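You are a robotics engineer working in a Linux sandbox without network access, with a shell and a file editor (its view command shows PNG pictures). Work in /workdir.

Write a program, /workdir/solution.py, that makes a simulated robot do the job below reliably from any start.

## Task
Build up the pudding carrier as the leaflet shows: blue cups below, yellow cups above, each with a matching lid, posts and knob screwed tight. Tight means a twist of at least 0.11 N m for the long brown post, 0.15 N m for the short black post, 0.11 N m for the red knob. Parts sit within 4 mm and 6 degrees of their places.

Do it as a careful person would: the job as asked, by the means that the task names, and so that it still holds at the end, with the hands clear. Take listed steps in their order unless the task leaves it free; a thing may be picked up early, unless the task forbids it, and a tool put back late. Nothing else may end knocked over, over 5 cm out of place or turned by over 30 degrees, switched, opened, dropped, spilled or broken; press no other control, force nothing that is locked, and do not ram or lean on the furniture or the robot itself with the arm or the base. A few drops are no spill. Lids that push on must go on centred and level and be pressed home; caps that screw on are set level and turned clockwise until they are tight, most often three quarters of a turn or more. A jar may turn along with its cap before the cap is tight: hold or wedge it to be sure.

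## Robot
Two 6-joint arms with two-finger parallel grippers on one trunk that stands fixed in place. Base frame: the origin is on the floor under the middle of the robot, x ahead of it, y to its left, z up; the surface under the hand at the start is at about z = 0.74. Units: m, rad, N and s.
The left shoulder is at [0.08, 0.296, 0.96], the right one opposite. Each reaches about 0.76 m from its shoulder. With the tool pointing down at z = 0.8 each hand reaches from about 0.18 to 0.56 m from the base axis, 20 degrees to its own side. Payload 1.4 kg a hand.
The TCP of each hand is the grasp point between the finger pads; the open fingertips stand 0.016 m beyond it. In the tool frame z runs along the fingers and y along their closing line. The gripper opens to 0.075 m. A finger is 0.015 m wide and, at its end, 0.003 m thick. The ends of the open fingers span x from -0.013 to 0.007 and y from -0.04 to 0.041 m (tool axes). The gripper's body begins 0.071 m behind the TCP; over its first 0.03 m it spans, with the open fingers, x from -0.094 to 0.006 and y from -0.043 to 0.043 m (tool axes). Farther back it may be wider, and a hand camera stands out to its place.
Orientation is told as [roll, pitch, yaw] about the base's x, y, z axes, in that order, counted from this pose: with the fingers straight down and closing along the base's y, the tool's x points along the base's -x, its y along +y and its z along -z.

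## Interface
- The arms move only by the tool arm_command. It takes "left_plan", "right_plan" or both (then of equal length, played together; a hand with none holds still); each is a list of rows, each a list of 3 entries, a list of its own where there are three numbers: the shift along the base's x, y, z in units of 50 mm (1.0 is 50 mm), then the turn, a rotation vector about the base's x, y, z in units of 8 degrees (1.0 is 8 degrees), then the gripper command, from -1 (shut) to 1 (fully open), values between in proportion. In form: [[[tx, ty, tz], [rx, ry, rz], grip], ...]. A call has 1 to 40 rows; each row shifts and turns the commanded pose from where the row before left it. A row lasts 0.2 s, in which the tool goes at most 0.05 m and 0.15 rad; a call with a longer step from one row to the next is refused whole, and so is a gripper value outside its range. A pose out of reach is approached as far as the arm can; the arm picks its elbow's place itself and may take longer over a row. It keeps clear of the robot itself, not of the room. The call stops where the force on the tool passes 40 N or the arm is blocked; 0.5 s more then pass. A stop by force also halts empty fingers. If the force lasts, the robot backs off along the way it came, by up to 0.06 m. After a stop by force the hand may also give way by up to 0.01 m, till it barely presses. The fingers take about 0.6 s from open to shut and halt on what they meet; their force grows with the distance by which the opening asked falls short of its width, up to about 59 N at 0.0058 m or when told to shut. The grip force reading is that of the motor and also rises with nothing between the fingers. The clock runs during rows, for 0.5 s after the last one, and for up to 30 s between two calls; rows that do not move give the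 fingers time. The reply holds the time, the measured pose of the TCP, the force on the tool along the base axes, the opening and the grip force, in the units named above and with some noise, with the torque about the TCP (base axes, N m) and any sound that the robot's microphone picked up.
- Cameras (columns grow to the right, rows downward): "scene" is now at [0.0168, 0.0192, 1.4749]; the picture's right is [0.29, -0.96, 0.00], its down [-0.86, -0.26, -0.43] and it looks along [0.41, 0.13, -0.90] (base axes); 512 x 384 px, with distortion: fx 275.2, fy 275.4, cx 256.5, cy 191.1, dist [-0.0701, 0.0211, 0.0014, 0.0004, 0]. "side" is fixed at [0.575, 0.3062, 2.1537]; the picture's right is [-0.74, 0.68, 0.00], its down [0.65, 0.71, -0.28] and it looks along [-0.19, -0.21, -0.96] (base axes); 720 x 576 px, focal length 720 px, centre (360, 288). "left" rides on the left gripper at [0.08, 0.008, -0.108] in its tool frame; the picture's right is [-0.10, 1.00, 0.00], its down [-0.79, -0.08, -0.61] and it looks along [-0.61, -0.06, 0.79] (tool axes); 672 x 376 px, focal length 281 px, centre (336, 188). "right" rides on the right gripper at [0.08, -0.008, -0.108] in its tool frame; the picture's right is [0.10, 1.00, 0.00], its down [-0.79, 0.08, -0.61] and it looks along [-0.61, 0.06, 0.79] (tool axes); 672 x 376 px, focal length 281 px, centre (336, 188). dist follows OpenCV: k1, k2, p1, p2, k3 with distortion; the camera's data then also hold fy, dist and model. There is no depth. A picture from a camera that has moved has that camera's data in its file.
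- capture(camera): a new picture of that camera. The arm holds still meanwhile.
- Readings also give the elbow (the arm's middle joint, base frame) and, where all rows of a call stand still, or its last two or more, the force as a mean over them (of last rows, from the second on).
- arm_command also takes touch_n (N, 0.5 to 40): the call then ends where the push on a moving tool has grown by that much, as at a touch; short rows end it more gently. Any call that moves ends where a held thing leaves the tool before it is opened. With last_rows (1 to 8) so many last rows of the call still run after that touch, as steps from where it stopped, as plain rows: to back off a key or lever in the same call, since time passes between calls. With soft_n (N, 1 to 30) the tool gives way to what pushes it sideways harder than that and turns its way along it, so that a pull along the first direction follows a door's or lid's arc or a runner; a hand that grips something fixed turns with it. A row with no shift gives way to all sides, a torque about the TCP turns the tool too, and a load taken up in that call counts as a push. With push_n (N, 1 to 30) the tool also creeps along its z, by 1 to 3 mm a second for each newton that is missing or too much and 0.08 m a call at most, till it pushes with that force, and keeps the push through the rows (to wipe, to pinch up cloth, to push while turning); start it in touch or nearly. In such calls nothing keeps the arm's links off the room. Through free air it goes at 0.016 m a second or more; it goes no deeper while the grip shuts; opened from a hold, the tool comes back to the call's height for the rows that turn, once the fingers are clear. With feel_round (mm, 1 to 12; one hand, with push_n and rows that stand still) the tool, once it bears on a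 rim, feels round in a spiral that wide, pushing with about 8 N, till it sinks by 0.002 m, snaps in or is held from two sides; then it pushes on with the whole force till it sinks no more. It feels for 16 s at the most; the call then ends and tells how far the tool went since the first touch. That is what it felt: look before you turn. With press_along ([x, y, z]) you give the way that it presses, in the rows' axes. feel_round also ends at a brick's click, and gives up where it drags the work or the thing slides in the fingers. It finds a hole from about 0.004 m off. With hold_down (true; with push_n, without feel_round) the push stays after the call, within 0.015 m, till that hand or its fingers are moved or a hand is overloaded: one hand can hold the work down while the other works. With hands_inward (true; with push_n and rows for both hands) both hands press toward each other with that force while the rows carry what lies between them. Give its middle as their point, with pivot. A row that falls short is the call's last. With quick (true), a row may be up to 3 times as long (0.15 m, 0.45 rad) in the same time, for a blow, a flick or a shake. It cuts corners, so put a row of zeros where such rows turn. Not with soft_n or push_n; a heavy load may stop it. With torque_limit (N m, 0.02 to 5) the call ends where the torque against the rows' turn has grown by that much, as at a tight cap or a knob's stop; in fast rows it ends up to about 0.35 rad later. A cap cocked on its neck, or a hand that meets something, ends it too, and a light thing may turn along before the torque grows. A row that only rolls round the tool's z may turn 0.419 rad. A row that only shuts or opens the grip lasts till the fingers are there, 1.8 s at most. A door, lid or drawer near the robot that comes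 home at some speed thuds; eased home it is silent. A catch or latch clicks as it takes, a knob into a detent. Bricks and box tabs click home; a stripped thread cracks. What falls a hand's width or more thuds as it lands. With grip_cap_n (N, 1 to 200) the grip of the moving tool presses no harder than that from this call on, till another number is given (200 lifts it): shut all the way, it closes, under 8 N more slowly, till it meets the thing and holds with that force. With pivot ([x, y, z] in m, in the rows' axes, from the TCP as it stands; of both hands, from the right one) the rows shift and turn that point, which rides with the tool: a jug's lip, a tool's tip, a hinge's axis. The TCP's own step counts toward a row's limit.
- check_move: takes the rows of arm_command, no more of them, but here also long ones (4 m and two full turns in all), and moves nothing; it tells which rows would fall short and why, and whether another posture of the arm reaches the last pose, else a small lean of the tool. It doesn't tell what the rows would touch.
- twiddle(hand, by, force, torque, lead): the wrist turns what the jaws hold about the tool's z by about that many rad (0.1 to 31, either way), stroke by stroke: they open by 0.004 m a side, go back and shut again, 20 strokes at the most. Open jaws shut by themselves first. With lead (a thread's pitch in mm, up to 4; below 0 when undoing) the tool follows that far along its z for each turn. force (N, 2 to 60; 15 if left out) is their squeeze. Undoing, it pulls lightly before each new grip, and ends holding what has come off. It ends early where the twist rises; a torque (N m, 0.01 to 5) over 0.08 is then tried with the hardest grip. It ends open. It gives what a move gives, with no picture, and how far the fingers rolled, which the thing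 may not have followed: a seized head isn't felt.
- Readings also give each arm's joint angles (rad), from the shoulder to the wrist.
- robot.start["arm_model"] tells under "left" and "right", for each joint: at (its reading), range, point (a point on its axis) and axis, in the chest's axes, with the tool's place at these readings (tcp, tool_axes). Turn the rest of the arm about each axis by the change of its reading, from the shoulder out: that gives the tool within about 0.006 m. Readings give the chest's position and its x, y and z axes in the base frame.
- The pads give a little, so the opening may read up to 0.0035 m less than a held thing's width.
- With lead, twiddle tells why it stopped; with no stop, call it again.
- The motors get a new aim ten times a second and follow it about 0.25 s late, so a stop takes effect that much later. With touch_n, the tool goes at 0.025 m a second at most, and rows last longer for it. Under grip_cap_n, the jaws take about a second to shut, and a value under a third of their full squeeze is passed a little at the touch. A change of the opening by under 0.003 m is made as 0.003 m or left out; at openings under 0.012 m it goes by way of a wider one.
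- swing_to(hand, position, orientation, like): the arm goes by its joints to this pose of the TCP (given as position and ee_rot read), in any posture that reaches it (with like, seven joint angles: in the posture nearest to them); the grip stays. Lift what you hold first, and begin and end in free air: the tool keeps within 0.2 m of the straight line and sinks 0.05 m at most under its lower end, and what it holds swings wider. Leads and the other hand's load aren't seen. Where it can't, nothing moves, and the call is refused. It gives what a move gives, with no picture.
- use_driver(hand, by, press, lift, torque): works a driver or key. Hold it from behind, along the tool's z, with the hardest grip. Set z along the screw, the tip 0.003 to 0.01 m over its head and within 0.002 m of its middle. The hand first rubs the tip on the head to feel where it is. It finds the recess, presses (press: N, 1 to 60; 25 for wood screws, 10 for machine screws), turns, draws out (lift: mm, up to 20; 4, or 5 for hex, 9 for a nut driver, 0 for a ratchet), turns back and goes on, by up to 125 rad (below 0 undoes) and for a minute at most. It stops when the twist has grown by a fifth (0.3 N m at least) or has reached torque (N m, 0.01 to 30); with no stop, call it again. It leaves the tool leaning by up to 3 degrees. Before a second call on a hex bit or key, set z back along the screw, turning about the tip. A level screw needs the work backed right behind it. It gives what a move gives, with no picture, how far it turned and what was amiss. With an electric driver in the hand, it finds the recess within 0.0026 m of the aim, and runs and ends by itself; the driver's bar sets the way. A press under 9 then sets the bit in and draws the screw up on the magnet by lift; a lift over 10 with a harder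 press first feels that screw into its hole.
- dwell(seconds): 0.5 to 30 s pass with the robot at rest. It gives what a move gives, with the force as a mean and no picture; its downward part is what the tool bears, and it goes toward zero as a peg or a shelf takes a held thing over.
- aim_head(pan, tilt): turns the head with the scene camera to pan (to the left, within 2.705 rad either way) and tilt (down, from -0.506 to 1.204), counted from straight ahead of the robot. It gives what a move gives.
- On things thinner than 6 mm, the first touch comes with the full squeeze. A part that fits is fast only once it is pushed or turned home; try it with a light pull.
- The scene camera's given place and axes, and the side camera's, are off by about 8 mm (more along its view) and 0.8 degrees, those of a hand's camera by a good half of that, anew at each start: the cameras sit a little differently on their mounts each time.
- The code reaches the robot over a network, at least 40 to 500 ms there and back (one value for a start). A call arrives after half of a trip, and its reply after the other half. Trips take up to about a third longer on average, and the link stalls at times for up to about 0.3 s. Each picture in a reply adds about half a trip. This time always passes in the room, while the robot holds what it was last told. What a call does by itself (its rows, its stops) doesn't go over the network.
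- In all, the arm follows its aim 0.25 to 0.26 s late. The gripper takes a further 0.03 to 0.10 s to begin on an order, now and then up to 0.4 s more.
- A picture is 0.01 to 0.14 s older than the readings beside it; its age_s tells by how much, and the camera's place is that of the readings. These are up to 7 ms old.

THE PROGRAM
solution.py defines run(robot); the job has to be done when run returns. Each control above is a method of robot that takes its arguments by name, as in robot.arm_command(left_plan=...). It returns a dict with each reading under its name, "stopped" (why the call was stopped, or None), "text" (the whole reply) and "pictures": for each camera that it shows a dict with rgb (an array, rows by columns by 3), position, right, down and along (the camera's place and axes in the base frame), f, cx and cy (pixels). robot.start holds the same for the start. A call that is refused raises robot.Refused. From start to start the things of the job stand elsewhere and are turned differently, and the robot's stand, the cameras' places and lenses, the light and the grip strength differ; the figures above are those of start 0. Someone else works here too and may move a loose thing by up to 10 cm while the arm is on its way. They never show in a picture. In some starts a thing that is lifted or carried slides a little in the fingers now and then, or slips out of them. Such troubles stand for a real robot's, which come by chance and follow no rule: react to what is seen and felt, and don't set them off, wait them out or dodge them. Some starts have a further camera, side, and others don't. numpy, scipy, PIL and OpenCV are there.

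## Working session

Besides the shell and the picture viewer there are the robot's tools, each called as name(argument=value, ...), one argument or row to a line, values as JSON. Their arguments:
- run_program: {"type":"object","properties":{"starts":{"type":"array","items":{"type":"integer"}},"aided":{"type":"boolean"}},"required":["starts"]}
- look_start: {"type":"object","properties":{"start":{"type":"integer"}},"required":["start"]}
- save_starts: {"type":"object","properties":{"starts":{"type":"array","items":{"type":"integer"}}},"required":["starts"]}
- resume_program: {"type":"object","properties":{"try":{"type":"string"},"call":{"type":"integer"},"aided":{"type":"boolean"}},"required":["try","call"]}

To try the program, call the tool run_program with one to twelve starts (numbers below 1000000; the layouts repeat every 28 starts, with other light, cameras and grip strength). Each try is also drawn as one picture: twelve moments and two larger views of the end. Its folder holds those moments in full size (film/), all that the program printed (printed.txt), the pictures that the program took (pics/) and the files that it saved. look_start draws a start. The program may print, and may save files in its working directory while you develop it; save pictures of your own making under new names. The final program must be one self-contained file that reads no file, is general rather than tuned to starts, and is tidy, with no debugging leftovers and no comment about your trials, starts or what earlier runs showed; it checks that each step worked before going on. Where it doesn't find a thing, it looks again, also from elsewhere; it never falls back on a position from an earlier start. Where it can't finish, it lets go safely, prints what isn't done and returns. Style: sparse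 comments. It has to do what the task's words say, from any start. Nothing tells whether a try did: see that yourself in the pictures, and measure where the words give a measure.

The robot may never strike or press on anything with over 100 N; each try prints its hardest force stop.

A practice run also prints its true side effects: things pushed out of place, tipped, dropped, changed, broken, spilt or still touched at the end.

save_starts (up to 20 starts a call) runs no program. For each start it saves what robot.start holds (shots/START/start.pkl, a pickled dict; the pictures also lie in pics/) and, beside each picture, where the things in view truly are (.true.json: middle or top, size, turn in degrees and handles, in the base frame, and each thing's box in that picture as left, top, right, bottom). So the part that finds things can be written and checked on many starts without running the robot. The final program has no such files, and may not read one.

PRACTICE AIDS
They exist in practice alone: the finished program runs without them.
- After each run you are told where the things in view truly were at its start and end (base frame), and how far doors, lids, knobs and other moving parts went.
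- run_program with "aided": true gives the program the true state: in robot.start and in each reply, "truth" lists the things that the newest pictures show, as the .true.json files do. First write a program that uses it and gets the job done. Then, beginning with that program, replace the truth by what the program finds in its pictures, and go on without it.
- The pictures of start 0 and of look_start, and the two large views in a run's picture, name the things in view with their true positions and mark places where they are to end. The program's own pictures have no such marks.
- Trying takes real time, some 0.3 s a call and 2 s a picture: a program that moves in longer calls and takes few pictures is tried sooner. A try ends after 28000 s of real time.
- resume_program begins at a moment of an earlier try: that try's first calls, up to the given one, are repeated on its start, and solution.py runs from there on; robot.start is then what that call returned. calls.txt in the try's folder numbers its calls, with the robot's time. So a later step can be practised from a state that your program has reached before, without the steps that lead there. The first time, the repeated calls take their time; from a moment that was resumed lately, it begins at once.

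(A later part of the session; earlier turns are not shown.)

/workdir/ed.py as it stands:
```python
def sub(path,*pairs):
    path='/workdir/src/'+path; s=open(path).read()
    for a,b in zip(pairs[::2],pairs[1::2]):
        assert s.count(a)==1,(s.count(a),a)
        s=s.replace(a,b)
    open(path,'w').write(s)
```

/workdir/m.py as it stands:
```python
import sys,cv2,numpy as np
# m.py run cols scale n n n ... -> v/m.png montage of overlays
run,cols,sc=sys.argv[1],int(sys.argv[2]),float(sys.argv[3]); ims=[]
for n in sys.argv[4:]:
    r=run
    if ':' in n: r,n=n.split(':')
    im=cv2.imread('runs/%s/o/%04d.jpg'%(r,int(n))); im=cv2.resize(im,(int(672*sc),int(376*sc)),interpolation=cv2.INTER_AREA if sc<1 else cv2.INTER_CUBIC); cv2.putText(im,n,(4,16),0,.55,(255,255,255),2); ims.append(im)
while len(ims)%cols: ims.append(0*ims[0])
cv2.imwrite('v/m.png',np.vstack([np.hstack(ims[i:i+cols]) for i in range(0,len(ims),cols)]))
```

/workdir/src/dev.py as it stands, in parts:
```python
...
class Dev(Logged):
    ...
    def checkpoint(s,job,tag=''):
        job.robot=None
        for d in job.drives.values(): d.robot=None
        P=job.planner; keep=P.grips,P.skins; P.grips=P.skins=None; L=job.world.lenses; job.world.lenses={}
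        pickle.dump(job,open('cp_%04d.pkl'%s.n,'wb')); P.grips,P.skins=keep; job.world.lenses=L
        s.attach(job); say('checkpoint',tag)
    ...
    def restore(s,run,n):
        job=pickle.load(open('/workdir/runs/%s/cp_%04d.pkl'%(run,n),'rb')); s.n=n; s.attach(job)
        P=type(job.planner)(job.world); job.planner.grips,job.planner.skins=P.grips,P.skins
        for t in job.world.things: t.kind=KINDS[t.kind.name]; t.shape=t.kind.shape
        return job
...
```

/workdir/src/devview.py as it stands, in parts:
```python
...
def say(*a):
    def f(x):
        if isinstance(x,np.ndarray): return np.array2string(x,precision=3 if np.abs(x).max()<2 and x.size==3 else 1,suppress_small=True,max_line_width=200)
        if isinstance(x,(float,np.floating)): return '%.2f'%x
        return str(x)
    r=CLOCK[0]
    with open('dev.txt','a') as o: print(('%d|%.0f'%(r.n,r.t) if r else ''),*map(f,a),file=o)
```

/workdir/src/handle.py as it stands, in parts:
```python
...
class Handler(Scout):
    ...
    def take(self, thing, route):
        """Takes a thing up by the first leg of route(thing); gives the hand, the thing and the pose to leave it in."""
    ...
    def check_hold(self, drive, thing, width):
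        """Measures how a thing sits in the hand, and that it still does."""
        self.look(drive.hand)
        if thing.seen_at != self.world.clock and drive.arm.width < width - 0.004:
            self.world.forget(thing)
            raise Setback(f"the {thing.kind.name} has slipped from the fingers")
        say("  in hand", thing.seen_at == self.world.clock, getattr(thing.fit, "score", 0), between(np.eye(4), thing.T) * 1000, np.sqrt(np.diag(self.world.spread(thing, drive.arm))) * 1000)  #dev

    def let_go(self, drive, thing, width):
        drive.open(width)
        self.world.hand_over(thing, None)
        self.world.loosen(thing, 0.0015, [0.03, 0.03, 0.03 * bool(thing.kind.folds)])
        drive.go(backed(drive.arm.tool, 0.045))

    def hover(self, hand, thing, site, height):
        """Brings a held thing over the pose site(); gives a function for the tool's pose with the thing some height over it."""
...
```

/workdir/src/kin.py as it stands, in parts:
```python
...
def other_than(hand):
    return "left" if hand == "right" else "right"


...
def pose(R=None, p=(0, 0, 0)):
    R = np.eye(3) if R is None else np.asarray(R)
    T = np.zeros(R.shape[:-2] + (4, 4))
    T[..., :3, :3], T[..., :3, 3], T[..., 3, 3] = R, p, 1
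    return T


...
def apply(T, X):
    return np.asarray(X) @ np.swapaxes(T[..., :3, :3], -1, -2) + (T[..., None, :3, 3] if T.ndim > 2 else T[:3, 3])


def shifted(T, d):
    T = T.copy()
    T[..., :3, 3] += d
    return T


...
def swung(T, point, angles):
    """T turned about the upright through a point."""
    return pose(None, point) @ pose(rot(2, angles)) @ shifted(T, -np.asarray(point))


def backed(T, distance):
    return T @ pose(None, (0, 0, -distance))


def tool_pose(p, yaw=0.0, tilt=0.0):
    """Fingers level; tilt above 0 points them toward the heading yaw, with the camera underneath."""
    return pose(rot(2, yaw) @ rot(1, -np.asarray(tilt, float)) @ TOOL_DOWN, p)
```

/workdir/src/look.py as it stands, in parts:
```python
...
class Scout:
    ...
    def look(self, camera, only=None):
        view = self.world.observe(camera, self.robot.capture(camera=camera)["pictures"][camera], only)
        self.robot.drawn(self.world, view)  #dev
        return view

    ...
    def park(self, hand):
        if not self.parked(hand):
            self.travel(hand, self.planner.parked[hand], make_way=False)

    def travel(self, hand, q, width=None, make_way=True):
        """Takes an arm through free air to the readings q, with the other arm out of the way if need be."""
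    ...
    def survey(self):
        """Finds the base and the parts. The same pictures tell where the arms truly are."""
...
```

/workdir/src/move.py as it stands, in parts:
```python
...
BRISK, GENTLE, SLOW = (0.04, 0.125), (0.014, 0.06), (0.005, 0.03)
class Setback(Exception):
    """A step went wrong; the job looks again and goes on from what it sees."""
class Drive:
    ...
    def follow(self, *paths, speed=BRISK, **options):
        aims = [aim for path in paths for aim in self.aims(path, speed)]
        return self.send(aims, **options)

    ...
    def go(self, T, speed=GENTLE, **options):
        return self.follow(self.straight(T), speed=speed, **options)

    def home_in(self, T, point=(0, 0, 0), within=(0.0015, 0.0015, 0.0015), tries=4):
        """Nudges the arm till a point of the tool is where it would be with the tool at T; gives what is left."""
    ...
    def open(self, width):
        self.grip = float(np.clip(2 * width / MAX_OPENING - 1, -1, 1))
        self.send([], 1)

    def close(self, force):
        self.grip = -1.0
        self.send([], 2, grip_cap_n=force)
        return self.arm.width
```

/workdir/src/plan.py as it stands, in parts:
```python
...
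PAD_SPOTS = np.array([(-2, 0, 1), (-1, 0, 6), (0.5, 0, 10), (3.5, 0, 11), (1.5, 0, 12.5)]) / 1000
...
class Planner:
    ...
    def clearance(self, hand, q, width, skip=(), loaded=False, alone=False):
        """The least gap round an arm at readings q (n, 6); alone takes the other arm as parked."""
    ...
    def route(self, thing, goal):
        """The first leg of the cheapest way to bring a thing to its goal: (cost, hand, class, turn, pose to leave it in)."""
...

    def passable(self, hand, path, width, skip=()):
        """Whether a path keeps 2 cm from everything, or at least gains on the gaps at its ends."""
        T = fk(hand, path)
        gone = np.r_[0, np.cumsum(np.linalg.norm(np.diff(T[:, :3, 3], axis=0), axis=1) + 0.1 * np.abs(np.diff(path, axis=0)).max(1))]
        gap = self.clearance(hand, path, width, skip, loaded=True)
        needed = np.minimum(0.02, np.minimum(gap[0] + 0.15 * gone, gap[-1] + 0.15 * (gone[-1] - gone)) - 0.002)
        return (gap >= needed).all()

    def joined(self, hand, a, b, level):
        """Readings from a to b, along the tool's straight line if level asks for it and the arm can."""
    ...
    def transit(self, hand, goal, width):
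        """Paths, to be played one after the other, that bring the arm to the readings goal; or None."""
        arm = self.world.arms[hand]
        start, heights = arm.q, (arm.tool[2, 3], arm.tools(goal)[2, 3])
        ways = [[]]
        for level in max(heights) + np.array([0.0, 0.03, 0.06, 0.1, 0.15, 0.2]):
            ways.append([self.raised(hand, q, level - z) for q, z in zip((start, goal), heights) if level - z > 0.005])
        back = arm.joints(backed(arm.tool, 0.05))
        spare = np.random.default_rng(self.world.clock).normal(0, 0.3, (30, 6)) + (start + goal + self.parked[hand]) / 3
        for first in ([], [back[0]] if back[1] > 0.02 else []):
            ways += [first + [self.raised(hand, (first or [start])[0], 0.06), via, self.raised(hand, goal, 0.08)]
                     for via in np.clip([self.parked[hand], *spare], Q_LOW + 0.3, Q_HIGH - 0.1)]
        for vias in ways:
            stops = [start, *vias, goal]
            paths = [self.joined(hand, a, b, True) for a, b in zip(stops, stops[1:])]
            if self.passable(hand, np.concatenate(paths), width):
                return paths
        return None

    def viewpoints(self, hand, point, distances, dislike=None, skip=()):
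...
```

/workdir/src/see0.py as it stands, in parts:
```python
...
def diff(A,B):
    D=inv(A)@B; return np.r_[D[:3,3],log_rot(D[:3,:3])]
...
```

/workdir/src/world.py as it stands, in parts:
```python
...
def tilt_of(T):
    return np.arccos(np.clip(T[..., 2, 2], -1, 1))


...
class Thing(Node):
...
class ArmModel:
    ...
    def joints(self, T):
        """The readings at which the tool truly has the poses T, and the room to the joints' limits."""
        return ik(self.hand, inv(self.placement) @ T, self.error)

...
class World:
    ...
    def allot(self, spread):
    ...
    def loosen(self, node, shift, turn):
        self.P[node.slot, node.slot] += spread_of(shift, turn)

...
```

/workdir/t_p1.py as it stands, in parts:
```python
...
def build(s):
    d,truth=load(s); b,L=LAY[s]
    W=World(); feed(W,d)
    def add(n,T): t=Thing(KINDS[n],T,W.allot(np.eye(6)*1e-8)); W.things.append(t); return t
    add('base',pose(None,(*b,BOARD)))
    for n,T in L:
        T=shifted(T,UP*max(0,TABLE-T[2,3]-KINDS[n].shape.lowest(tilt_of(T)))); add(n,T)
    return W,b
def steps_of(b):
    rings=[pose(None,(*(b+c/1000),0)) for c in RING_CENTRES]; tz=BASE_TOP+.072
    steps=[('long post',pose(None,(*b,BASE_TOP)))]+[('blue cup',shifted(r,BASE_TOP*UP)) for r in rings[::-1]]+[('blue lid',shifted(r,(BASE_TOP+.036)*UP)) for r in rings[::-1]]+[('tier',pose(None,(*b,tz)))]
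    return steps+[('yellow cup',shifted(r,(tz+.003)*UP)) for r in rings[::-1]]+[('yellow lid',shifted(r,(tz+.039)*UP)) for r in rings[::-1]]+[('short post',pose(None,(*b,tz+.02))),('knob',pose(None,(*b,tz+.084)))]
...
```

View /workdir/v/m.png

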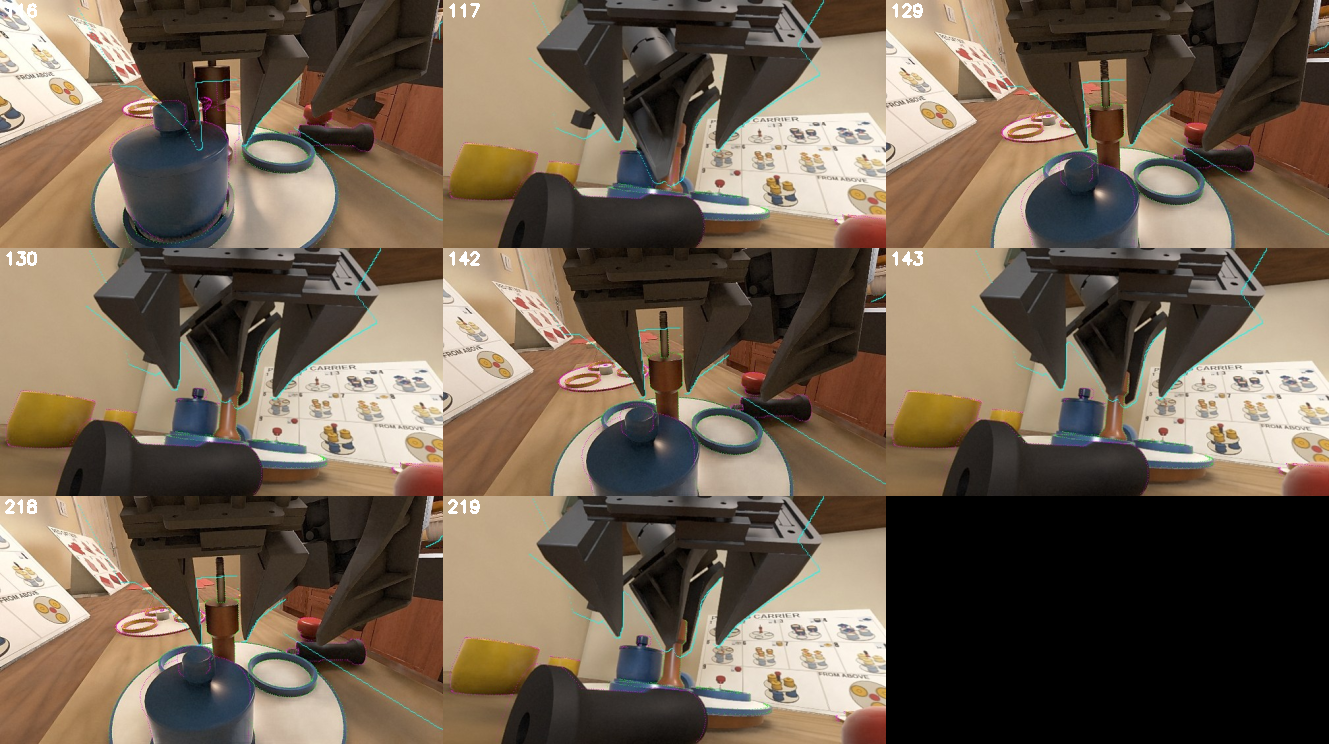

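```bash
cd /workdir
cat > t_p3.py <<'E'
from t_p1 import *
angles=np.arange(-180,180,5)*DEGREE
for s in (0,25,11,6,8,1,2):
    W,b=build(s); P=Planner(W); W.things=W.things[:1]; line_=f'{s} {b} '
    for n,g in steps_of(b):
        t=Thing(KINDS[n],g,W.allot(np.eye(6)*1e-8)); W.things.append(t)
        if n in('long post','short post','knob'):
            res=[]
            for h in SIDE:
                for sl in range(-10,61,5):
                    T=swung(tool_pose(g[:3,3]+KINDS[n].grips[0,0]*UP,0,sl*DEGREE)@pose(None,(.001,0,-.004)),g[:3,3],angles)
                    q,room=W.arms[h].joints(T); ok=(room>.06)&(q[:,2]-ELBOW_BEND>.3)
                    if ok.any(): ok[ok]=P.clearance(h,q[ok],KINDS[n].grips[0,1]+.012,[t],alone=True)>.008
                    run=best=0
                    for o in np.r_[ok,ok]: run=run*o+o; best=max(best,run)
                    res.append(((best-1)*5,h[0],sl))
            m=max(res); line_+=f'| {n} '+' '.join(f'{r[2]}:{r[0]}' for r in res if r[1]==m[1] and r[0]>0 and r[2]%10==0)
    print(line_)
E
python3 t_p3.py
```

```text
0 [0.38 0.1 ] | long post -10:245 0:235 10:225 20:215 30:205 40:195 50:175 60:165| short post -10:90 0:235 10:225 20:215 30:205 40:195 50:175 60:165| knob -10:65 0:235 10:225 20:215 30:195 40:180 50:170 60:160
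25 [0.38 0.  ] | long post -10:85 0:235 10:225 20:215 30:205 40:195 50:185 60:165| short post -10:45 0:85 10:225 20:205 30:185 40:175 50:165 60:160| knob -10:35 0:40 10:195 20:175 30:170 40:165 50:160 60:155
11 [0.43 0.  ] | long post -10:55 0:100 10:225 20:220 30:200 40:185 50:175 60:170| short post -10:25 0:25 10:160 20:165 30:165 40:160 50:160 60:155| knob -10:15 20:140 30:150 40:155 50:150 60:150
6 [0.48 0.05] | long post -10:45 0:65 10:225 20:220 30:190 40:180 50:170 60:165| short post -10:20 0:5 10:90 20:150 30:160 40:160 50:155 60:150| knob -10:10 20:125 30:140 40:150 50:150 60:150
8 [ 0.48 -0.1 ] | long post -10:60 0:230 10:230 20:220 30:210 40:190 50:180 60:170| short post -10:30 0:35 10:200 20:180 30:170 40:170 50:160 60:160| knob -10:20 10:110 20:150 30:160 40:160 50:155 60:150
1 [0.53 0.05] | long post -10:15 0:5 20:135 30:150 40:155 50:155 60:155| short post 20:25 30:115 40:135 50:140 60:145| knob 30:95 40:125 50:135 60:140
2 [0.53 0.  ] | long post 20:35 30:115 40:135 50:135 60:145| short post 30:75 40:115 50:125 60:135| knob 30:45 40:105 50:115 60:125
```

```bash
cd /workdir; python3 - <<'E'
from ed import sub
sub('plan.py','''    def passable(self, hand, path, width, skip=()):
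        """Whether a path keeps 2 cm from everything, or at least gains on the gaps at its ends."""
        T = fk(hand, path)
        gone = np.r_[0, np.cumsum(np.linalg.norm(np.diff(T[:, :3, 3], axis=0), axis=1) + 0.1 * np.abs(np.diff(path, axis=0)).max(1))]
        gap = self.clearance(hand, path, width, skip, loaded=True)
        needed = np.minimum(0.02, np.minimum(gap[0] + 0.15 * gone, gap[-1] + 0.15 * (gone[-1] - gone)) - 0.002)
        return (gap >= needed).all()
''','''    def shortfall(self, hand, path, width):
        """How far a path falls short of keeping 2 cm from everything, or of gaining on the gaps at its ends."""
        T = fk(hand, path)
        gone = np.r_[0, np.cumsum(np.linalg.norm(np.diff(T[:, :3, 3], axis=0), axis=1) + 0.1 * np.abs(np.diff(path, axis=0)).max(1))]
        gap = self.clearance(hand, path, width, loaded=True)
        wanted, needed = (np.minimum(most, np.minimum(gap[0] + gain * gone, gap[-1] + gain * (gone[-1] - gone)) - 0.002)
                          for most, gain in ((0.02, 0.15), (0.008, 0.03)))
        return max((wanted - gap).max(), 0) if (gap >= needed).all() else np.inf
''','''        for vias in ways:
            stops = [start, *vias, goal]
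            paths = [self.joined(hand, a, b, True) for a, b in zip(stops, stops[1:])]
            if self.passable(hand, np.concatenate(paths), width):
                return paths
        return None
''','''        best, least = None, np.inf
        for count, vias in enumerate(ways):
            stops = [start, *vias, goal]
            paths = [self.joined(hand, a, b, True) for a, b in zip(stops, stops[1:])]
            short = self.shortfall(hand, np.concatenate(paths), width)
            if short < least - 0.001:
                best, least = paths, short
            if least <= 0.001 * (count - 6):
                break
            if least == 0:
                break
        return best
''','''            if least <= 0.001 * (count - 6):
                break
            if least == 0:
                break
''','''            if least <= 0.001 * max(count - 6, 0):
                break
''','''    def shortfall(''','''    def strokes(self, thing, height, width, hands=SIDE):
        """The best way to turn an upright thing: a hand, a tool pose and how far it may swing clockwise from there."""
        angles, best = np.arange(72) * -5 * DEGREE, (0,)
        middle = apply(thing.pose, (0, 0, height))
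        for hand, slant in itertools.product(hands, np.arange(0, 56, 5) * DEGREE):
            T = swung(tool_pose(middle, 0, slant) @ pose(None, -PAD_SPOTS[1]), middle, angles)
            q, room = self.world.arms[hand].joints(T)
            ok = (room > 0.1) & (q[:, 2] - ELBOW_BEND > 0.4)
            if ok.any():
                ok[ok] = self.clearance(hand, q[ok], width + 0.014, [thing], alone=True) > 0.008
            for first in np.flatnonzero(ok & ~np.roll(ok, 1)):
                span = min(np.roll(ok, -first).argmin() - 1, 30) * 5 * DEGREE
                start = first + (np.roll(ok, -first).argmin() - 1 - round(span / DEGREE / 5)) // 2
                best = max(best, (span - 1.5 * slant, hand, T[start % 72], span), key=lambda way: way[0])
        return best[1:]

    def shortfall(''')
E
cat > src/screw.py <<'E'
from handle import *


class Fitter(Handler):
    """Slides parts over studs and screws them tight."""

    def slide_on(self, hand, thing, site, tip, rest):
        """Lowers a held thing over a stud whose tip is that high over the pose site(), till it rests at about the height rest."""
        drive, width = self.drives[hand], self.world.arms[hand].width
        tool = self.hover(hand, thing, site, tip + 0.018)
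        for _ in range(6):
            drive.go(tool(tip + 0.005))
            self.check_hold(drive, thing, width)
            left = drive.home_in(tool(tip + 0.003), thing.T[:3, 3], (0.0009, 0.0009, 0.0025), 6)
            drive.go(tool(rest - 0.005), SLOW)
            short = (thing.pose - site())[:3, 3]
            say("  slid", "left", left * 1000, "short", short * 1000)  #dev
            if short[2] < rest + 0.003:
                return
        raise Setback(f"the {thing.kind.name} doesn't go over its stud")
E
cat > solution.py <<'E'
import sys; sys.path.insert(0,'/workdir/src')
from screw import *
from dev import *
def run(robot):
    robot=Dev(robot); J=Fitter(robot); W=J.world; P=J.planner
    try:
        J.survey(); robot.checkpoint(J,'surveyed')
        base=W.of('base')[0]
        t=W.of('long post')[0]; site=lambda: base.pose@pose(None,(0,0,.014))
        hand,t,leave=J.take(t,lambda t:P.route(t,site())); J.slide_on(hand,t,site,.012,.0037)
        J.let_go(J.drives[hand],t,.043); t.placed=True; J.look(hand); say('rest',(t.pose-site())[:3,3]*1000)
        robot.checkpoint(J,'on')
        h,T0,span=P.strokes(t,.061,.025); D=J.drives[h]; A=D.arm; say(h,span/DEGREE,tilt_of(T0)/DEGREE)
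        J.park(other_than(h)); J.travel(h,A.joints(backed(T0,.05))[0],.039); J.look(h); D.go(T0)
        known=set(D.reply)|{'left_mean force','right_mean force'}
        def st(tag):
            r=D.reply
            say(tag,'z %.1f'%((t.pose-site())[2,3]*1000),'Tz %.0f'%(r[h+'_torque'][2]*1000),'lag',(D.aim-A.q)[3:]*1000,'w %.1f'%(A.width*1000),r[h+'_grip_force'],{k:v for k,v in r.items() if k not in known})
        total=0
        for k in range(14):
            W.loosen(t,[.0001,.0001,.001],0); J.look(h,[base,t]); c=site()[:3,3]
            D.home_in(T0); D.close(20); robot.checkpoint(J,'k%d'%k); big=0
            n=1 if total<900 else 6
            for i in range(n):
                D.follow(A.joints(swung(T0,c,-np.linspace(i,i+1,30)*span/n))[0],speed=(.03,.1)); total+=span/n/DEGREE; st('tot %.0f'%total)
                big+=D.reply[h+'_torque'][2]>.25
            D.open(.039)
            if big>3: break
            D.follow(A.joints(swung(T0,c,-np.linspace(1,0,30)*span))[0])
    except Exception:
        say(traceback.format_exc())
E
```

```text
(no output)
```

run_program(
  starts=[0,2],
  aided=true,
)

```text
start 0: the program ran to its end; ended at 369 s after 198 calls; force stops 0; side effects: none; picture: runs/012_start0/film.png
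truly, at the start (base frame, m): upper tier middle [0.457, -0.136, 0.764], turned -91.0 degrees; blue pudding cup middle [0.459, 0.25, 0.775], turned -90.0 degrees; blue cup lid middle [0.34, 0.452, 0.767], turned -143.0 degrees; blue pudding cup middle [0.359, 0.337, 0.775], turned -90.0 degrees; blue cup lid middle [0.529, 0.104, 0.763], turned 137.0 degrees; blue pudding cup middle [0.227, 0.008, 0.775], turned 8.0 degrees; blue cup lid middle [0.252, -0.07, 0.767], turned 91.0 degrees; yellow pudding cup middle [0.459, 0.337, 0.775], turned -90.0 degrees; yellow cup lid middle [0.249, 0.265, 0.767], turned -151.0 degrees; yellow pudding cup middle [0.475, 0.437, 0.775], turned 58.0 degrees; yellow cup lid middle [0.23, 0.449, 0.767], turned 139.0 degrees; yellow pudding cup middle [0.35, 0.259, 0.775], turned -56.0 degrees; yellow cup lid middle [0.28, -0.268, 0.767], turned 152.0 degrees; long brown post middle [0.236, 0.167, 0.767], turned 9.0 degrees; short black post middle [0.319, -0.168, 0.766], turned 94.0 degrees; red knob middle [0.334, -0.027, 0.767], turned 175.0 degrees
truly, at the end (base frame, m): upper tier middle [0.457, -0.136, 0.764], turned -91.0 degrees; blue pudding cup middle [0.459, 0.25, 0.775], turned -90.0 degrees; blue cup lid middle [0.34, 0.452, 0.767], turned -143.0 degrees; blue pudding cup middle [0.359, 0.337, 0.775], turned -90.0 degrees; blue cup lid middle [0.53, 0.104, 0.762], turned 140.0 degrees; blue pudding cup middle [0.227, 0.008, 0.775], turned 8.0 degrees; blue cup lid middle [0.252, -0.07, 0.767], turned 91.0 degrees; yellow pudding cup middle [0.459, 0.337, 0.775], turned -90.0 degrees; yellow cup lid middle [0.249, 0.265, 0.767], turned -151.0 degrees; yellow pudding cup middle [0.475, 0.437, 0.775], turned 58.0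 degrees; yellow cup lid middle [0.23, 0.449, 0.767], turned 139.0 degrees; yellow pudding cup middle [0.35, 0.259, 0.775], turned -56.0 degrees; yellow cup lid middle [0.28, -0.268, 0.767], turned 152.0 degrees; long brown post middle [0.38, 0.099, 0.819], turned -103.0 degrees; short black post middle [0.319, -0.168, 0.766], turned 94.0 degrees; red knob middle [0.334, -0.027, 0.767], turned 175.0 degrees

start 2: the program ran to its end; ended at 328 s after 183 calls; force stops 0; side effects: carrier post1 is still touched; picture: runs/012_start2/film.png
truly, at the start (base frame, m): upper tier middle [0.589, -0.258, 0.764], turned 13.0 degrees; blue pudding cup middle [0.712, 0.03, 0.767], turned 88.0 degrees; blue cup lid middle [0.501, 0.393, 0.762], turned 13.0 degrees; blue pudding cup middle [0.517, 0.238, 0.775], turned 83.0 degrees; blue cup lid middle [0.361, 0.13, 0.767], turned 64.0 degrees; blue pudding cup middle [0.383, -0.16, 0.775], turned 67.0 degrees; blue cup lid middle [0.376, -0.246, 0.767], turned 93.0 degrees; yellow pudding cup middle [0.629, 0.237, 0.775], turned 99.0 degrees; yellow cup lid middle [0.409, 0.237, 0.767], turned -90.0 degrees; yellow pudding cup middle [0.603, 0.342, 0.775], turned -59.0 degrees; yellow cup lid middle [0.338, 0.323, 0.762], turned -160.0 degrees; yellow pudding cup middle [0.46, 0.144, 0.775], turned 2.0 degrees; yellow cup lid middle [0.35, -0.377, 0.767], turned -149.0 degrees; long brown post middle [0.389, 0.06, 0.806], turned -90.0 degrees; short black post middle [0.405, -0.029, 0.766], turned -22.0 degrees; red knob middle [0.372, -0.086, 0.767], turned 0.0 degrees
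truly, at the end (base frame, m): upper tier middle [0.589, -0.258, 0.764], turned 13.0 degrees; blue pudding cup middle [0.712, 0.03, 0.767], turned 88.0 degrees; blue cup lid middle [0.501, 0.394, 0.761], turned 13.0 degrees; blue pudding cup middle [0.517, 0.238, 0.775], turned 83.0 degrees; blue cup lid middle [0.361, 0.13, 0.767], turned 64.0 degrees; blue pudding cup middle [0.383, -0.16, 0.775], turned 67.0 degrees; blue cup lid middle [0.376, -0.246, 0.767], turned 93.0 degrees; yellow pudding cup middle [0.629, 0.237, 0.775], turned 99.0 degrees; yellow cup lid middle [0.409, 0.237, 0.767], turned -90.0 degrees; yellow pudding cup middle [0.603, 0.342, 0.775], turned -59.0 degrees; yellow cup lid middle [0.337, 0.323, 0.762], turned -162.0 degrees; yellow pudding cup middle [0.46, 0.144, 0.775], turned 2.0 degrees; yellow cup lid middle [0.35, -0.377, 0.767], turned -149.0 degrees; long brown post middle [0.523, 0.004, 0.819], turned 169.0 degrees; short black post middle [0.407, -0.024, 0.766], turned 62.0 degrees; red knob middle [0.372, -0.086, 0.767], turned 0.0 degrees
```

```bash
cd /workdir; for s in 0 2; do cut -c1-170 runs/012_start$s/dev.txt | sed 's/  */ /g; s/ {}//' | grep -v 'checkpoint k' | awk 'NR<30 || NR%2==0'; done
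```

```text
36|66 checkpoint surveyed
36|66 take long post right [0.243 0.164 0.767] cost 1.54 slant -60.00 tilt 90.25
44|78 closed 23.80 left [-0.026 -1.121 0.053]
46|79 in hand True 0.68 [ -51.7 0.6 40.3 2722.6 -5.6 1551.7] [0.8 0.6 1. 7. 9.7 3.1]
48|86 in hand True 0.59 [ -52. -0.2 40.9 2728.5 -2.3 1548.7] [0.6 0.5 0.9 5.6 7.2 3. ]
50|87 in hand True 0.61 [ -52.1 -0.3 41.1 2730.3 -1.5 1547. ] [0.6 0.4 0.8 5.2 6.1 3. ]
54|92 slid left [-0.065 0.368 0.069] short [1.2 1.3 2.8]
57|94 rest [0.254 0.626 1.836]
57|94 checkpoint on
57|94 left 150.00 180.00
66|114 tot 150 z 2.1 Tz 90 lag [-12. 1.9 -5.9] w 23.8 16.10
71|129 tot 300 z 1.7 Tz 80 lag [-2.1 -0.2 -6.2] w 23.8 16.20
78|145 tot 450 z 1.4 Tz 60 lag [-2.3 -4.9 -5.1] w 23.8 16.10
83|160 tot 600 z 1.1 Tz 50 lag [ -5.8 -11. -7.6] w 23.8 16.50
90|176 tot 750 z 0.6 Tz 10 lag [ -1. -25.4 -6.9] w 24.6 20.10
99|194 tot 900 z 0.0 Tz 50 lag [-19.9 -3.9 -5.7] w 23.8 16.10
106|206 tot 925 z -0.3 Tz 90 lag [-1.2 13.7 -6.4] w 23.8 15.90
107|208 tot 950 z -0.3 Tz 60 lag [ 1. 11. -8.2] w 23.8 16.00
108|210 tot 975 z -0.3 Tz 20 lag [ 1.4 9.2 -5.3] w 23.8 15.60
109|212 tot 1000 z -0.3 Tz 90 lag [-11.6 6.8 -6.2] w 23.8 15.80
110|213 tot 1025 z -0.3 Tz 80 lag [-7.8 4.9 -2.5] w 23.8 15.60
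111|215 tot 1050 z -0.3 Tz 30 lag [-11.4 7.5 -5.5] w 23.8 15.50
120|229 tot 1075 z -0.6 Tz 70 lag [ 4.6 -1.7 -6.9] w 24.0 16.60
121|230 tot 1100 z -0.6 Tz 110 lag [ 6.8 -1. -5.3] w 24.0 17.10
122|232 tot 1125 z -0.6 Tz 10 lag [ 8.2 -2.2 -4.4] w 24.0 16.90
123|234 tot 1150 z -0.6 Tz 70 lag [ 6.1 0.3 -3.5] w 24.0 17.30
124|236 tot 1175 z -0.6 Tz 40 lag [-3.8 3.8 -5.2] w 24.0 16.90
125|238 tot 1200 z -0.6 Tz 50 lag [ 2.5 6.4 -1.4] w 24.0 16.80
132|250 tot 1225 z -1.0 Tz 100 lag [ 4.4 0.4 -9.9] w 23.8 15.70
133|251 tot 1250 z -1.0 Tz 20 lag [ 9.2 2.4 -7.9] w 23.8 16.70
135|255 tot 1300 z -1.0 Tz 50 lag [-3.7 5.8 -4.6] w 23.8 15.80
137|258 tot 1350 z -1.0 Tz 120 lag [-9. 13.1 -3.7] w 23.8 16.20
146|273 tot 1400 z -1.3 Tz 30 lag [ 5. -6.5 -7.6] w 23.8 16.10
148|277 tot 1450 z -1.3 Tz 260 lag [ 5.7 -10.3 -14.8] w 24.0 16.80
150|280 tot 1500 z -1.3 Tz 220 lag [ 5.6 -10.4 -8.9] w 24.1 16.70
158|294 tot 1550 z -1.6 Tz 190 lag [ 1.7 8.3 -12.6] w 23.8 16.50
160|298 tot 1600 z -1.6 Tz 230 lag [-6.3 10.7 -9.9] w 23.8 16.30
162|301 tot 1650 z -1.6 Tz 240 lag [-7.6 7.4 -2.6] w 24.0 16.10
169|314 tot 1700 z -1.9 Tz 160 lag [ 6.1 -3.3 -8.9] w 24.0 16.20
171|318 tot 1750 z -1.9 Tz 220 lag [ 4.9 -4.1 -7.3] w 23.8 16.80
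173|321 tot 1800 z -1.9 Tz 240 lag [ 5.5 -4.9 -8. ] w 24.0 16.90
180|334 tot 1850 z -2.3 Tz 160 lag [-2.7 12.9 -8.3] w 24.0 16.10
182|338 tot 1900 z -2.3 Tz 170 lag [-9.5 11.3 -6.9] w 23.8 15.60
184|341 tot 1950 z -2.3 Tz 200 lag [-14.8 10.5 -6.3] w 24.0 16.20
192|355 tot 2000 z -2.3 Tz 190 lag [-0.6 3.9 -9.3] w 24.0 16.40
194|359 tot 2050 z -2.3 Tz 180 lag [-0.2 2.8 -4.9] w 24.0 16.40
196|362 tot 2100 z -2.3 Tz 210 lag [-3.6 6.1 -7.5] w 24.0 17.90
32|55 checkpoint surveyed
32|55 take long post right [0.38 0.058 0.806] cost 0.16 slant 30.00 tilt 0.01
39|66 closed 23.80 left [ 0.3 -0.435 0.358]
41|68 in hand True 0.72 [ 27.9 -0.4 51.3 2431.1 -1400.7 -667.3] [ 0.7 0.8 0.8 14.1 10.5 8.4]
43|73 in hand True 0.69 [ 27.8 -0.4 51.5 2430.1 -1400. -668.6] [ 0.6 0.6 0.7 11. 8.2 8.4]
45|74 in hand True 0.70 [ 27.8 -0.4 51.5 2429.6 -1399.5 -669.3] [0.6 0.6 0.7 9.5 7.1 8.3]
51|81 slid left [0.281 0.83 0.348] short [ 2.1 -0.8 3.5]
54|84 rest [2.4 1.3 0.7]
54|84 checkpoint on
54|84 left 125.00 145.00
66|106 tot 125 z 2.1 Tz 40 lag [ 1.9 -4.8 -5.9] w 24.0 16.70
75|122 tot 250 z 2.5 Tz 80 lag [25.7 -7.3 -5.7] w 24.2 17.20
81|138 tot 375 z 2.3 Tz 70 lag [14.6 -7.2 -4.6] w 24.0 16.30
90|155 tot 500 z 2.2 Tz 70 lag [ 3.2 -5.7 -4.3] w 24.0 17.30
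95|169 tot 625 z 2.0 Tz 30 lag [ 0.6 -6.2 -5.2] w 24.0 16.40
100|183 tot 750 z 1.7 Tz 90 lag [25.7 -6.9 -5.6] w 24.2 17.40
109|200 tot 875 z 1.3 Tz -10 lag [-22. -7. -4.5] w 24.0 16.10
116|216 tot 1000 z 1.0 Tz 70 lag [ 1.9 -5.8 -5. ] w 24.2 17.00
125|230 tot 1021 z 0.3 Tz 90 lag [-5.5 -7.3 -4.7] w 24.0 16.10
126|232 tot 1042 z 0.3 Tz 50 lag [-8.6 -2.1 -6.6] w 24.0 16.20
127|234 tot 1062 z 0.3 Tz 60 lag [-5. 0.3 -4.9] w 24.0 16.70
128|236 tot 1083 z 0.3 Tz 90 lag [ 2.5 -0.9 -7.7] w 24.0 16.10
129|238 tot 1104 z 0.3 Tz 90 lag [ 5.6 -2.2 -8.7] w 23.8 16.60
130|240 tot 1125 z 0.3 Tz 80 lag [-6.5 -2.4 -7.8] w 23.8 15.70
138|252 tot 1146 z -0.2 Tz 40 lag [ 1.2 -3.4 -2.2] w 24.0 16.50
139|254 tot 1167 z -0.2 Tz 30 lag [-10. -6.2 -11.1] w 24.0 16.80
140|256 tot 1187 z -0.2 Tz 10 lag [-7.4 -1.3 -4.4] w 24.0 16.80
141|258 tot 1208 z -0.2 Tz 60 lag [-13.7 -6. -5. ] w 24.0 16.90
142|260 tot 1229 z -0.2 Tz 100 lag [-20.8 -2. -3.5] w 24.0 17.20
143|262 tot 1250 z -0.2 Tz 40 lag [-25.7 -0. -7.4] w 24.0 16.80
153|277 tot 1292 z -3.6 Tz 70 lag [-8.8 -3.1 -4. ] w 24.0 16.60
155|281 tot 1333 z -3.6 Tz 120 lag [-8.1 4.8 -7.5] w 24.0 16.80
157|284 tot 1375 z -3.6 Tz 70 lag [-21.9 10.4 -7.8] w 24.0 16.70
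167|300 tot 1417 z -2.6 Tz 30 lag [-11.9 -1.9 -5.7] w 24.0 16.70
169|303 tot 1458 z -2.6 Tz 220 lag [ -3. 4.5 -10.8] w 24.0 16.50
171|308 tot 1500 z -2.6 Tz 110 lag [-13. 12.6 -6. ] w 22.7 15.80
181|324 tot 1542 z -4.0 Tz 100 lag [-17.7 -0. -5.1] w 23.3 16.60
183|328 Traceback (most recent call last):
 D.follow(A.joints(swung(T0,c,-np.linspace(i,i+1,30)*span/n))[0],speed=(.03,.1)); total+=span/n/DEGREE; st('tot %.0f'%total)
 File "/workdir/src/move.py", line 72, in follow
 ~~~~~~~~~^^^^^^^^^^^^^^^^^
 raise Setback(f"the {self.hand} arm stopped: {stopped}")
```

```bash
cd /workdir; tail -4 runs/012_start2/dev.txt | cut -c1-200; ls runs/012_start2/o | tail -18 | tr '\n' ' '; ls runs/012_start0/o | tail -4;  python3 m.py 012_start2 3 .66 $(ls runs/012_start2/o | tail -17 | cut -c1-4 | awk 'NR<4||NR>12') 012_start0:$(ls runs/012_start0/o | tail -1| cut -c1-4)
```

```text
  File "/workdir/src/move.py", line 51, in send
    raise Setback(f"the {self.hand} arm stopped: {stopped}")
move.Setback: the left arm stopped: stopped in row 6 (left hand): the held thing left the tool; the commanded pose is now the measured one

0041.jpg 0043.jpg 0045.jpg 0054.jpg 0058.jpg 0060.jpg 0069.jpg 0078.jpg 0084.jpg 0093.jpg 0098.jpg 0103.jpg 0112.jpg 0119.jpg 0133.jpg 0146.jpg 0160.jpg 0174.jpg 0153.jpg
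0165.jpg
0176.jpg
0187.jpg
```

View /workdir/v/m.png

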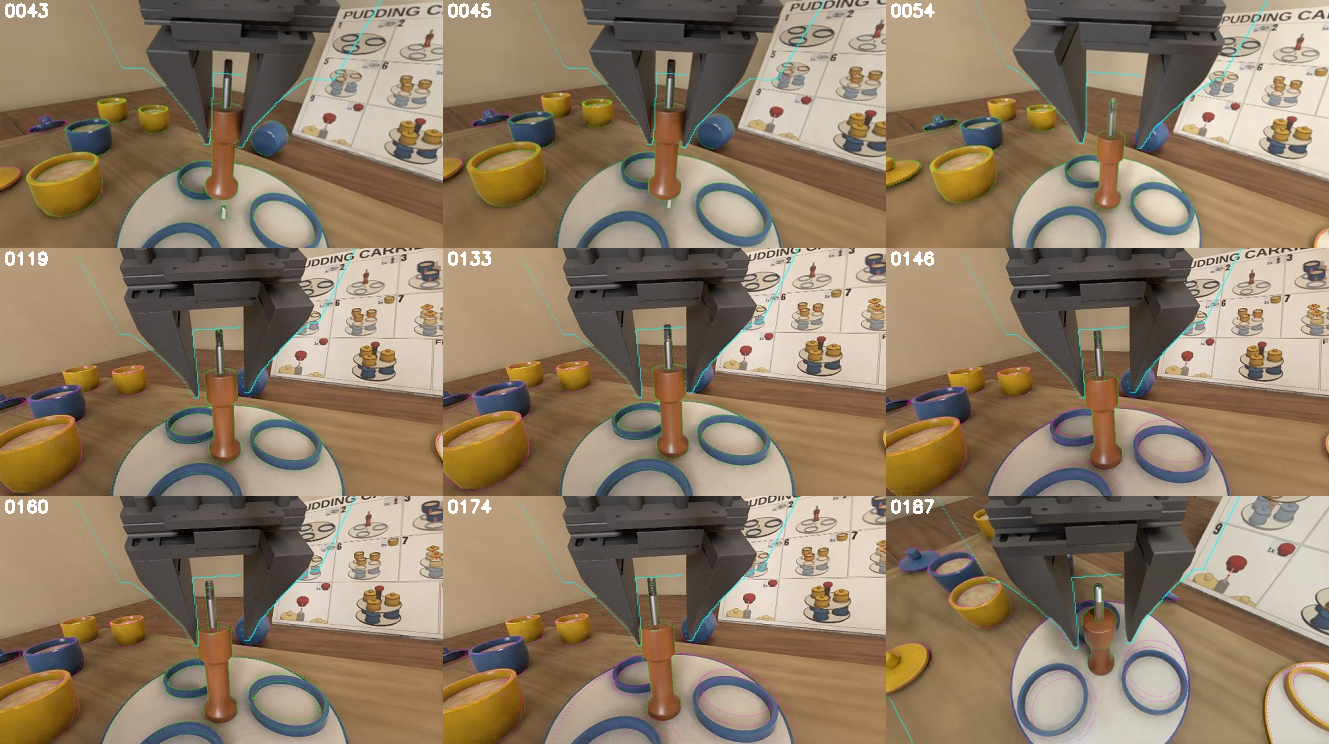

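```bash
cd /workdir; ls runs/012_start0/o | tail -16 | tr '\n' ' '; python3 m.py 012_start0 3 .66 $(ls runs/012_start0/o | tail -16 | cut -c1-4 | awk 'NR==3||NR==6||NR>9')
```

```text
0057.jpg 0061.jpg 0063.jpg 0069.jpg 0074.jpg 0081.jpg 0086.jpg 0093.jpg 0102.jpg 0114.jpg 0128.jpg 0140.jpg 0153.jpg 0165.jpg 0176.jpg 0187.jpg 
```

View /workdir/v/m.png

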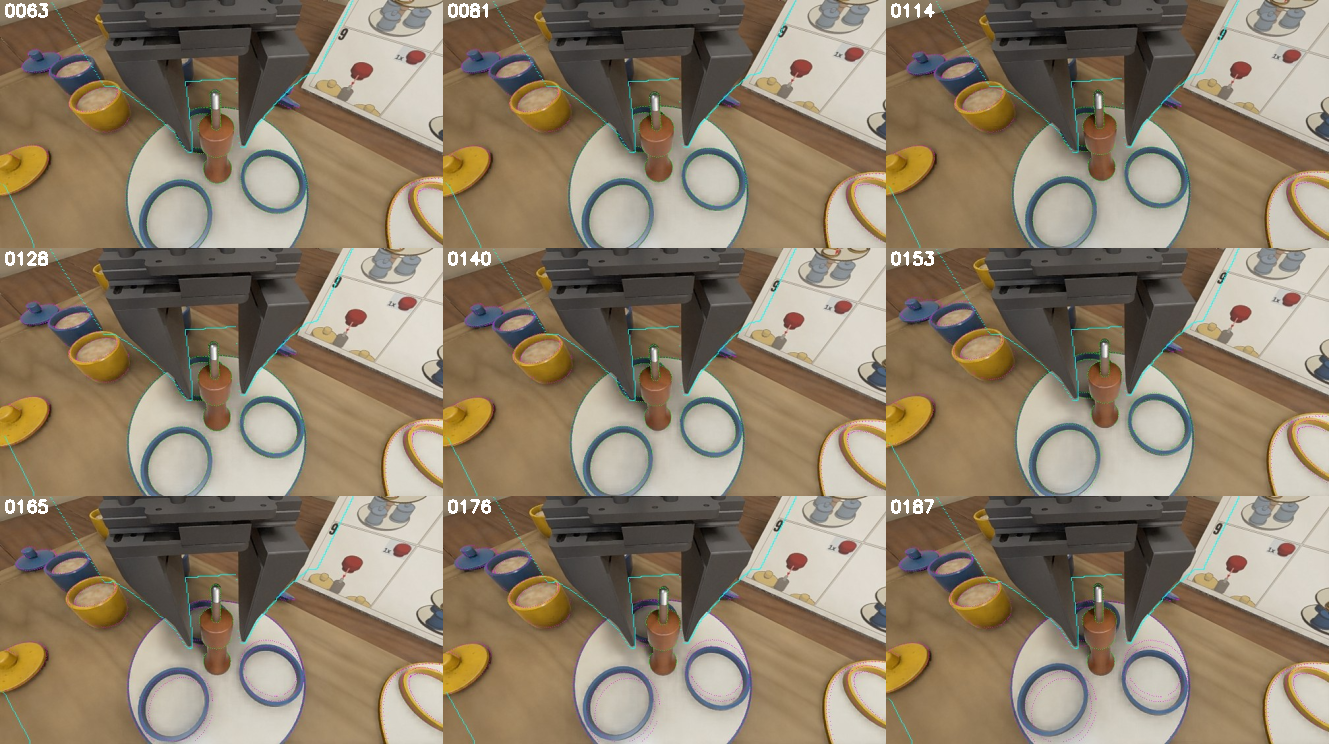

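```bash
cd /workdir
ls runs/012_start0 | grep cp_ | tr '\n' ' '; cat > solution.py <<'E'
import sys; sys.path.insert(0,'/workdir/src')
from screw import *
from dev import *
def run(robot):
    robot=Dev(robot); J=robot.restore('012_start0',144); W=J.world; P=J.planner
    try:
        base=W.of('base')[0]; t=W.of('long post')[0]; site=lambda: base.pose@pose(None,(0,0,.014)); h='left'; D=J.drives[h]; A=D.arm
        T0=A.tool
        known=set(D.reply)|{'left_mean force','right_mean force'}
        def st(tag):
            r=D.reply
            say(tag,'Tz %.0f'%(r[h+'_torque'][2]*1000),'F',np.array(r[h+'_force']),'lag',(D.aim-A.q)[3:]*1000,'w %.1f'%(A.width*1000),r[h+'_grip_force'],{k:v for k,v in r.items() if k not in known})
        def see():
            W.loosen(base,[.002,.002,0],[0,0,.12]); W.loosen(t,[.002,.002,.0003],0); J.look(h,[base,t]); say('   base',base.pose[:2,3]*1000,'yaw',np.arctan2(base.pose[1,0],base.pose[0,0])/DEGREE,base.seen_at==W.clock,'post',(t.pose-site())[:3,3]*1000)
        c=site()[:3,3]; span=150*DEGREE
        for i in range(10):
            D.follow(A.joints(swung(T0,c,-np.linspace(i,i+1,30)*span/10))[0],speed=(.03,.1)); st('a%d'%i)
        see(); D.open(.039); D.follow(A.joints(swung(T0,c,-np.linspace(1,0,30)*span))[0])
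        for cap in (15,25,32,45):
            see(); T0=shifted(T0,site()[:3,3]-c); c=site()[:3,3]; D.home_in(T0); D.close(cap)
            for i in range(4):
                D.follow(A.joints(swung(T0,c,-np.linspace(i,i+1,30)*7*DEGREE))[0],speed=(.03,.1),may_stop=True); st('cap %d'%cap); see()
            D.open(.039); D.follow(A.joints(swung(T0,c,-np.linspace(28*DEGREE,0,30)))[0])
    except Exception:
        say(traceback.format_exc())
E
```

```text
cp_0036.pkl cp_0057.pkl cp_0065.pkl cp_0070.pkl cp_0077.pkl cp_0082.pkl cp_0089.pkl cp_0098.pkl cp_0105.pkl cp_0119.pkl cp_0131.pkl cp_0144.pkl cp_0156.pkl cp_0167.pkl cp_0178.pkl cp_0190.pkl 
```

resume_program(
  try="012_start0",
  call=144,
  aided=true,
)

```text
start 0: the program ran to its end; ended at 338 s after 71 calls; force stops 0; side effects: none; picture: runs/013_start0/film.png
truly, at the start (base frame, m): upper tier middle [0.457, -0.136, 0.764], turned -91.0 degrees; blue pudding cup middle [0.459, 0.25, 0.775], turned -90.0 degrees; blue cup lid middle [0.34, 0.452, 0.767], turned -143.0 degrees; blue pudding cup middle [0.359, 0.337, 0.775], turned -90.0 degrees; blue cup lid middle [0.529, 0.104, 0.763], turned 137.0 degrees; blue pudding cup middle [0.227, 0.008, 0.775], turned 8.0 degrees; blue cup lid middle [0.252, -0.07, 0.767], turned 91.0 degrees; yellow pudding cup middle [0.459, 0.337, 0.775], turned -90.0 degrees; yellow cup lid middle [0.249, 0.265, 0.767], turned -151.0 degrees; yellow pudding cup middle [0.475, 0.437, 0.775], turned 58.0 degrees; yellow cup lid middle [0.23, 0.449, 0.767], turned 139.0 degrees; yellow pudding cup middle [0.35, 0.259, 0.775], turned -56.0 degrees; yellow cup lid middle [0.28, -0.268, 0.767], turned 152.0 degrees; long brown post middle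 [0.236, 0.167, 0.767], turned 9.0 degrees; short black post middle [0.319, -0.168, 0.766], turned 94.0 degrees; red knob middle [0.334, -0.027, 0.767], turned 175.0 degrees
truly, at the end (base frame, m): upper tier middle [0.457, -0.136, 0.764], turned -91.0 degrees; blue pudding cup middle [0.459, 0.25, 0.775], turned -90.0 degrees; blue cup lid middle [0.34, 0.452, 0.767], turned -143.0 degrees; blue pudding cup middle [0.359, 0.337, 0.775], turned -90.0 degrees; blue cup lid middle [0.53, 0.104, 0.762], turned 139.0 degrees; blue pudding cup middle [0.227, 0.008, 0.775], turned 8.0 degrees; blue cup lid middle [0.252, -0.07, 0.767], turned 91.0 degrees; yellow pudding cup middle [0.459, 0.337, 0.775], turned -90.0 degrees; yellow cup lid middle [0.249, 0.265, 0.767], turned -151.0 degrees; yellow pudding cup middle [0.475, 0.437, 0.775], turned 58.0 degrees; yellow cup lid middle [0.23, 0.449, 0.767], turned 139.0 degrees; yellow pudding cup middle [0.35, 0.259, 0.775], turned -56.0 degrees; yellow cup lid middle [0.28, -0.268, 0.767], turned 152.0 degrees; long brown post middle [0.395, 0.093, 0.819], turned -143.0 degrees; short black post middle [0.319, -0.168, 0.766], turned 94.0 degrees; red knob middle [0.334, -0.027, 0.767], turned 175.0 degrees
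```

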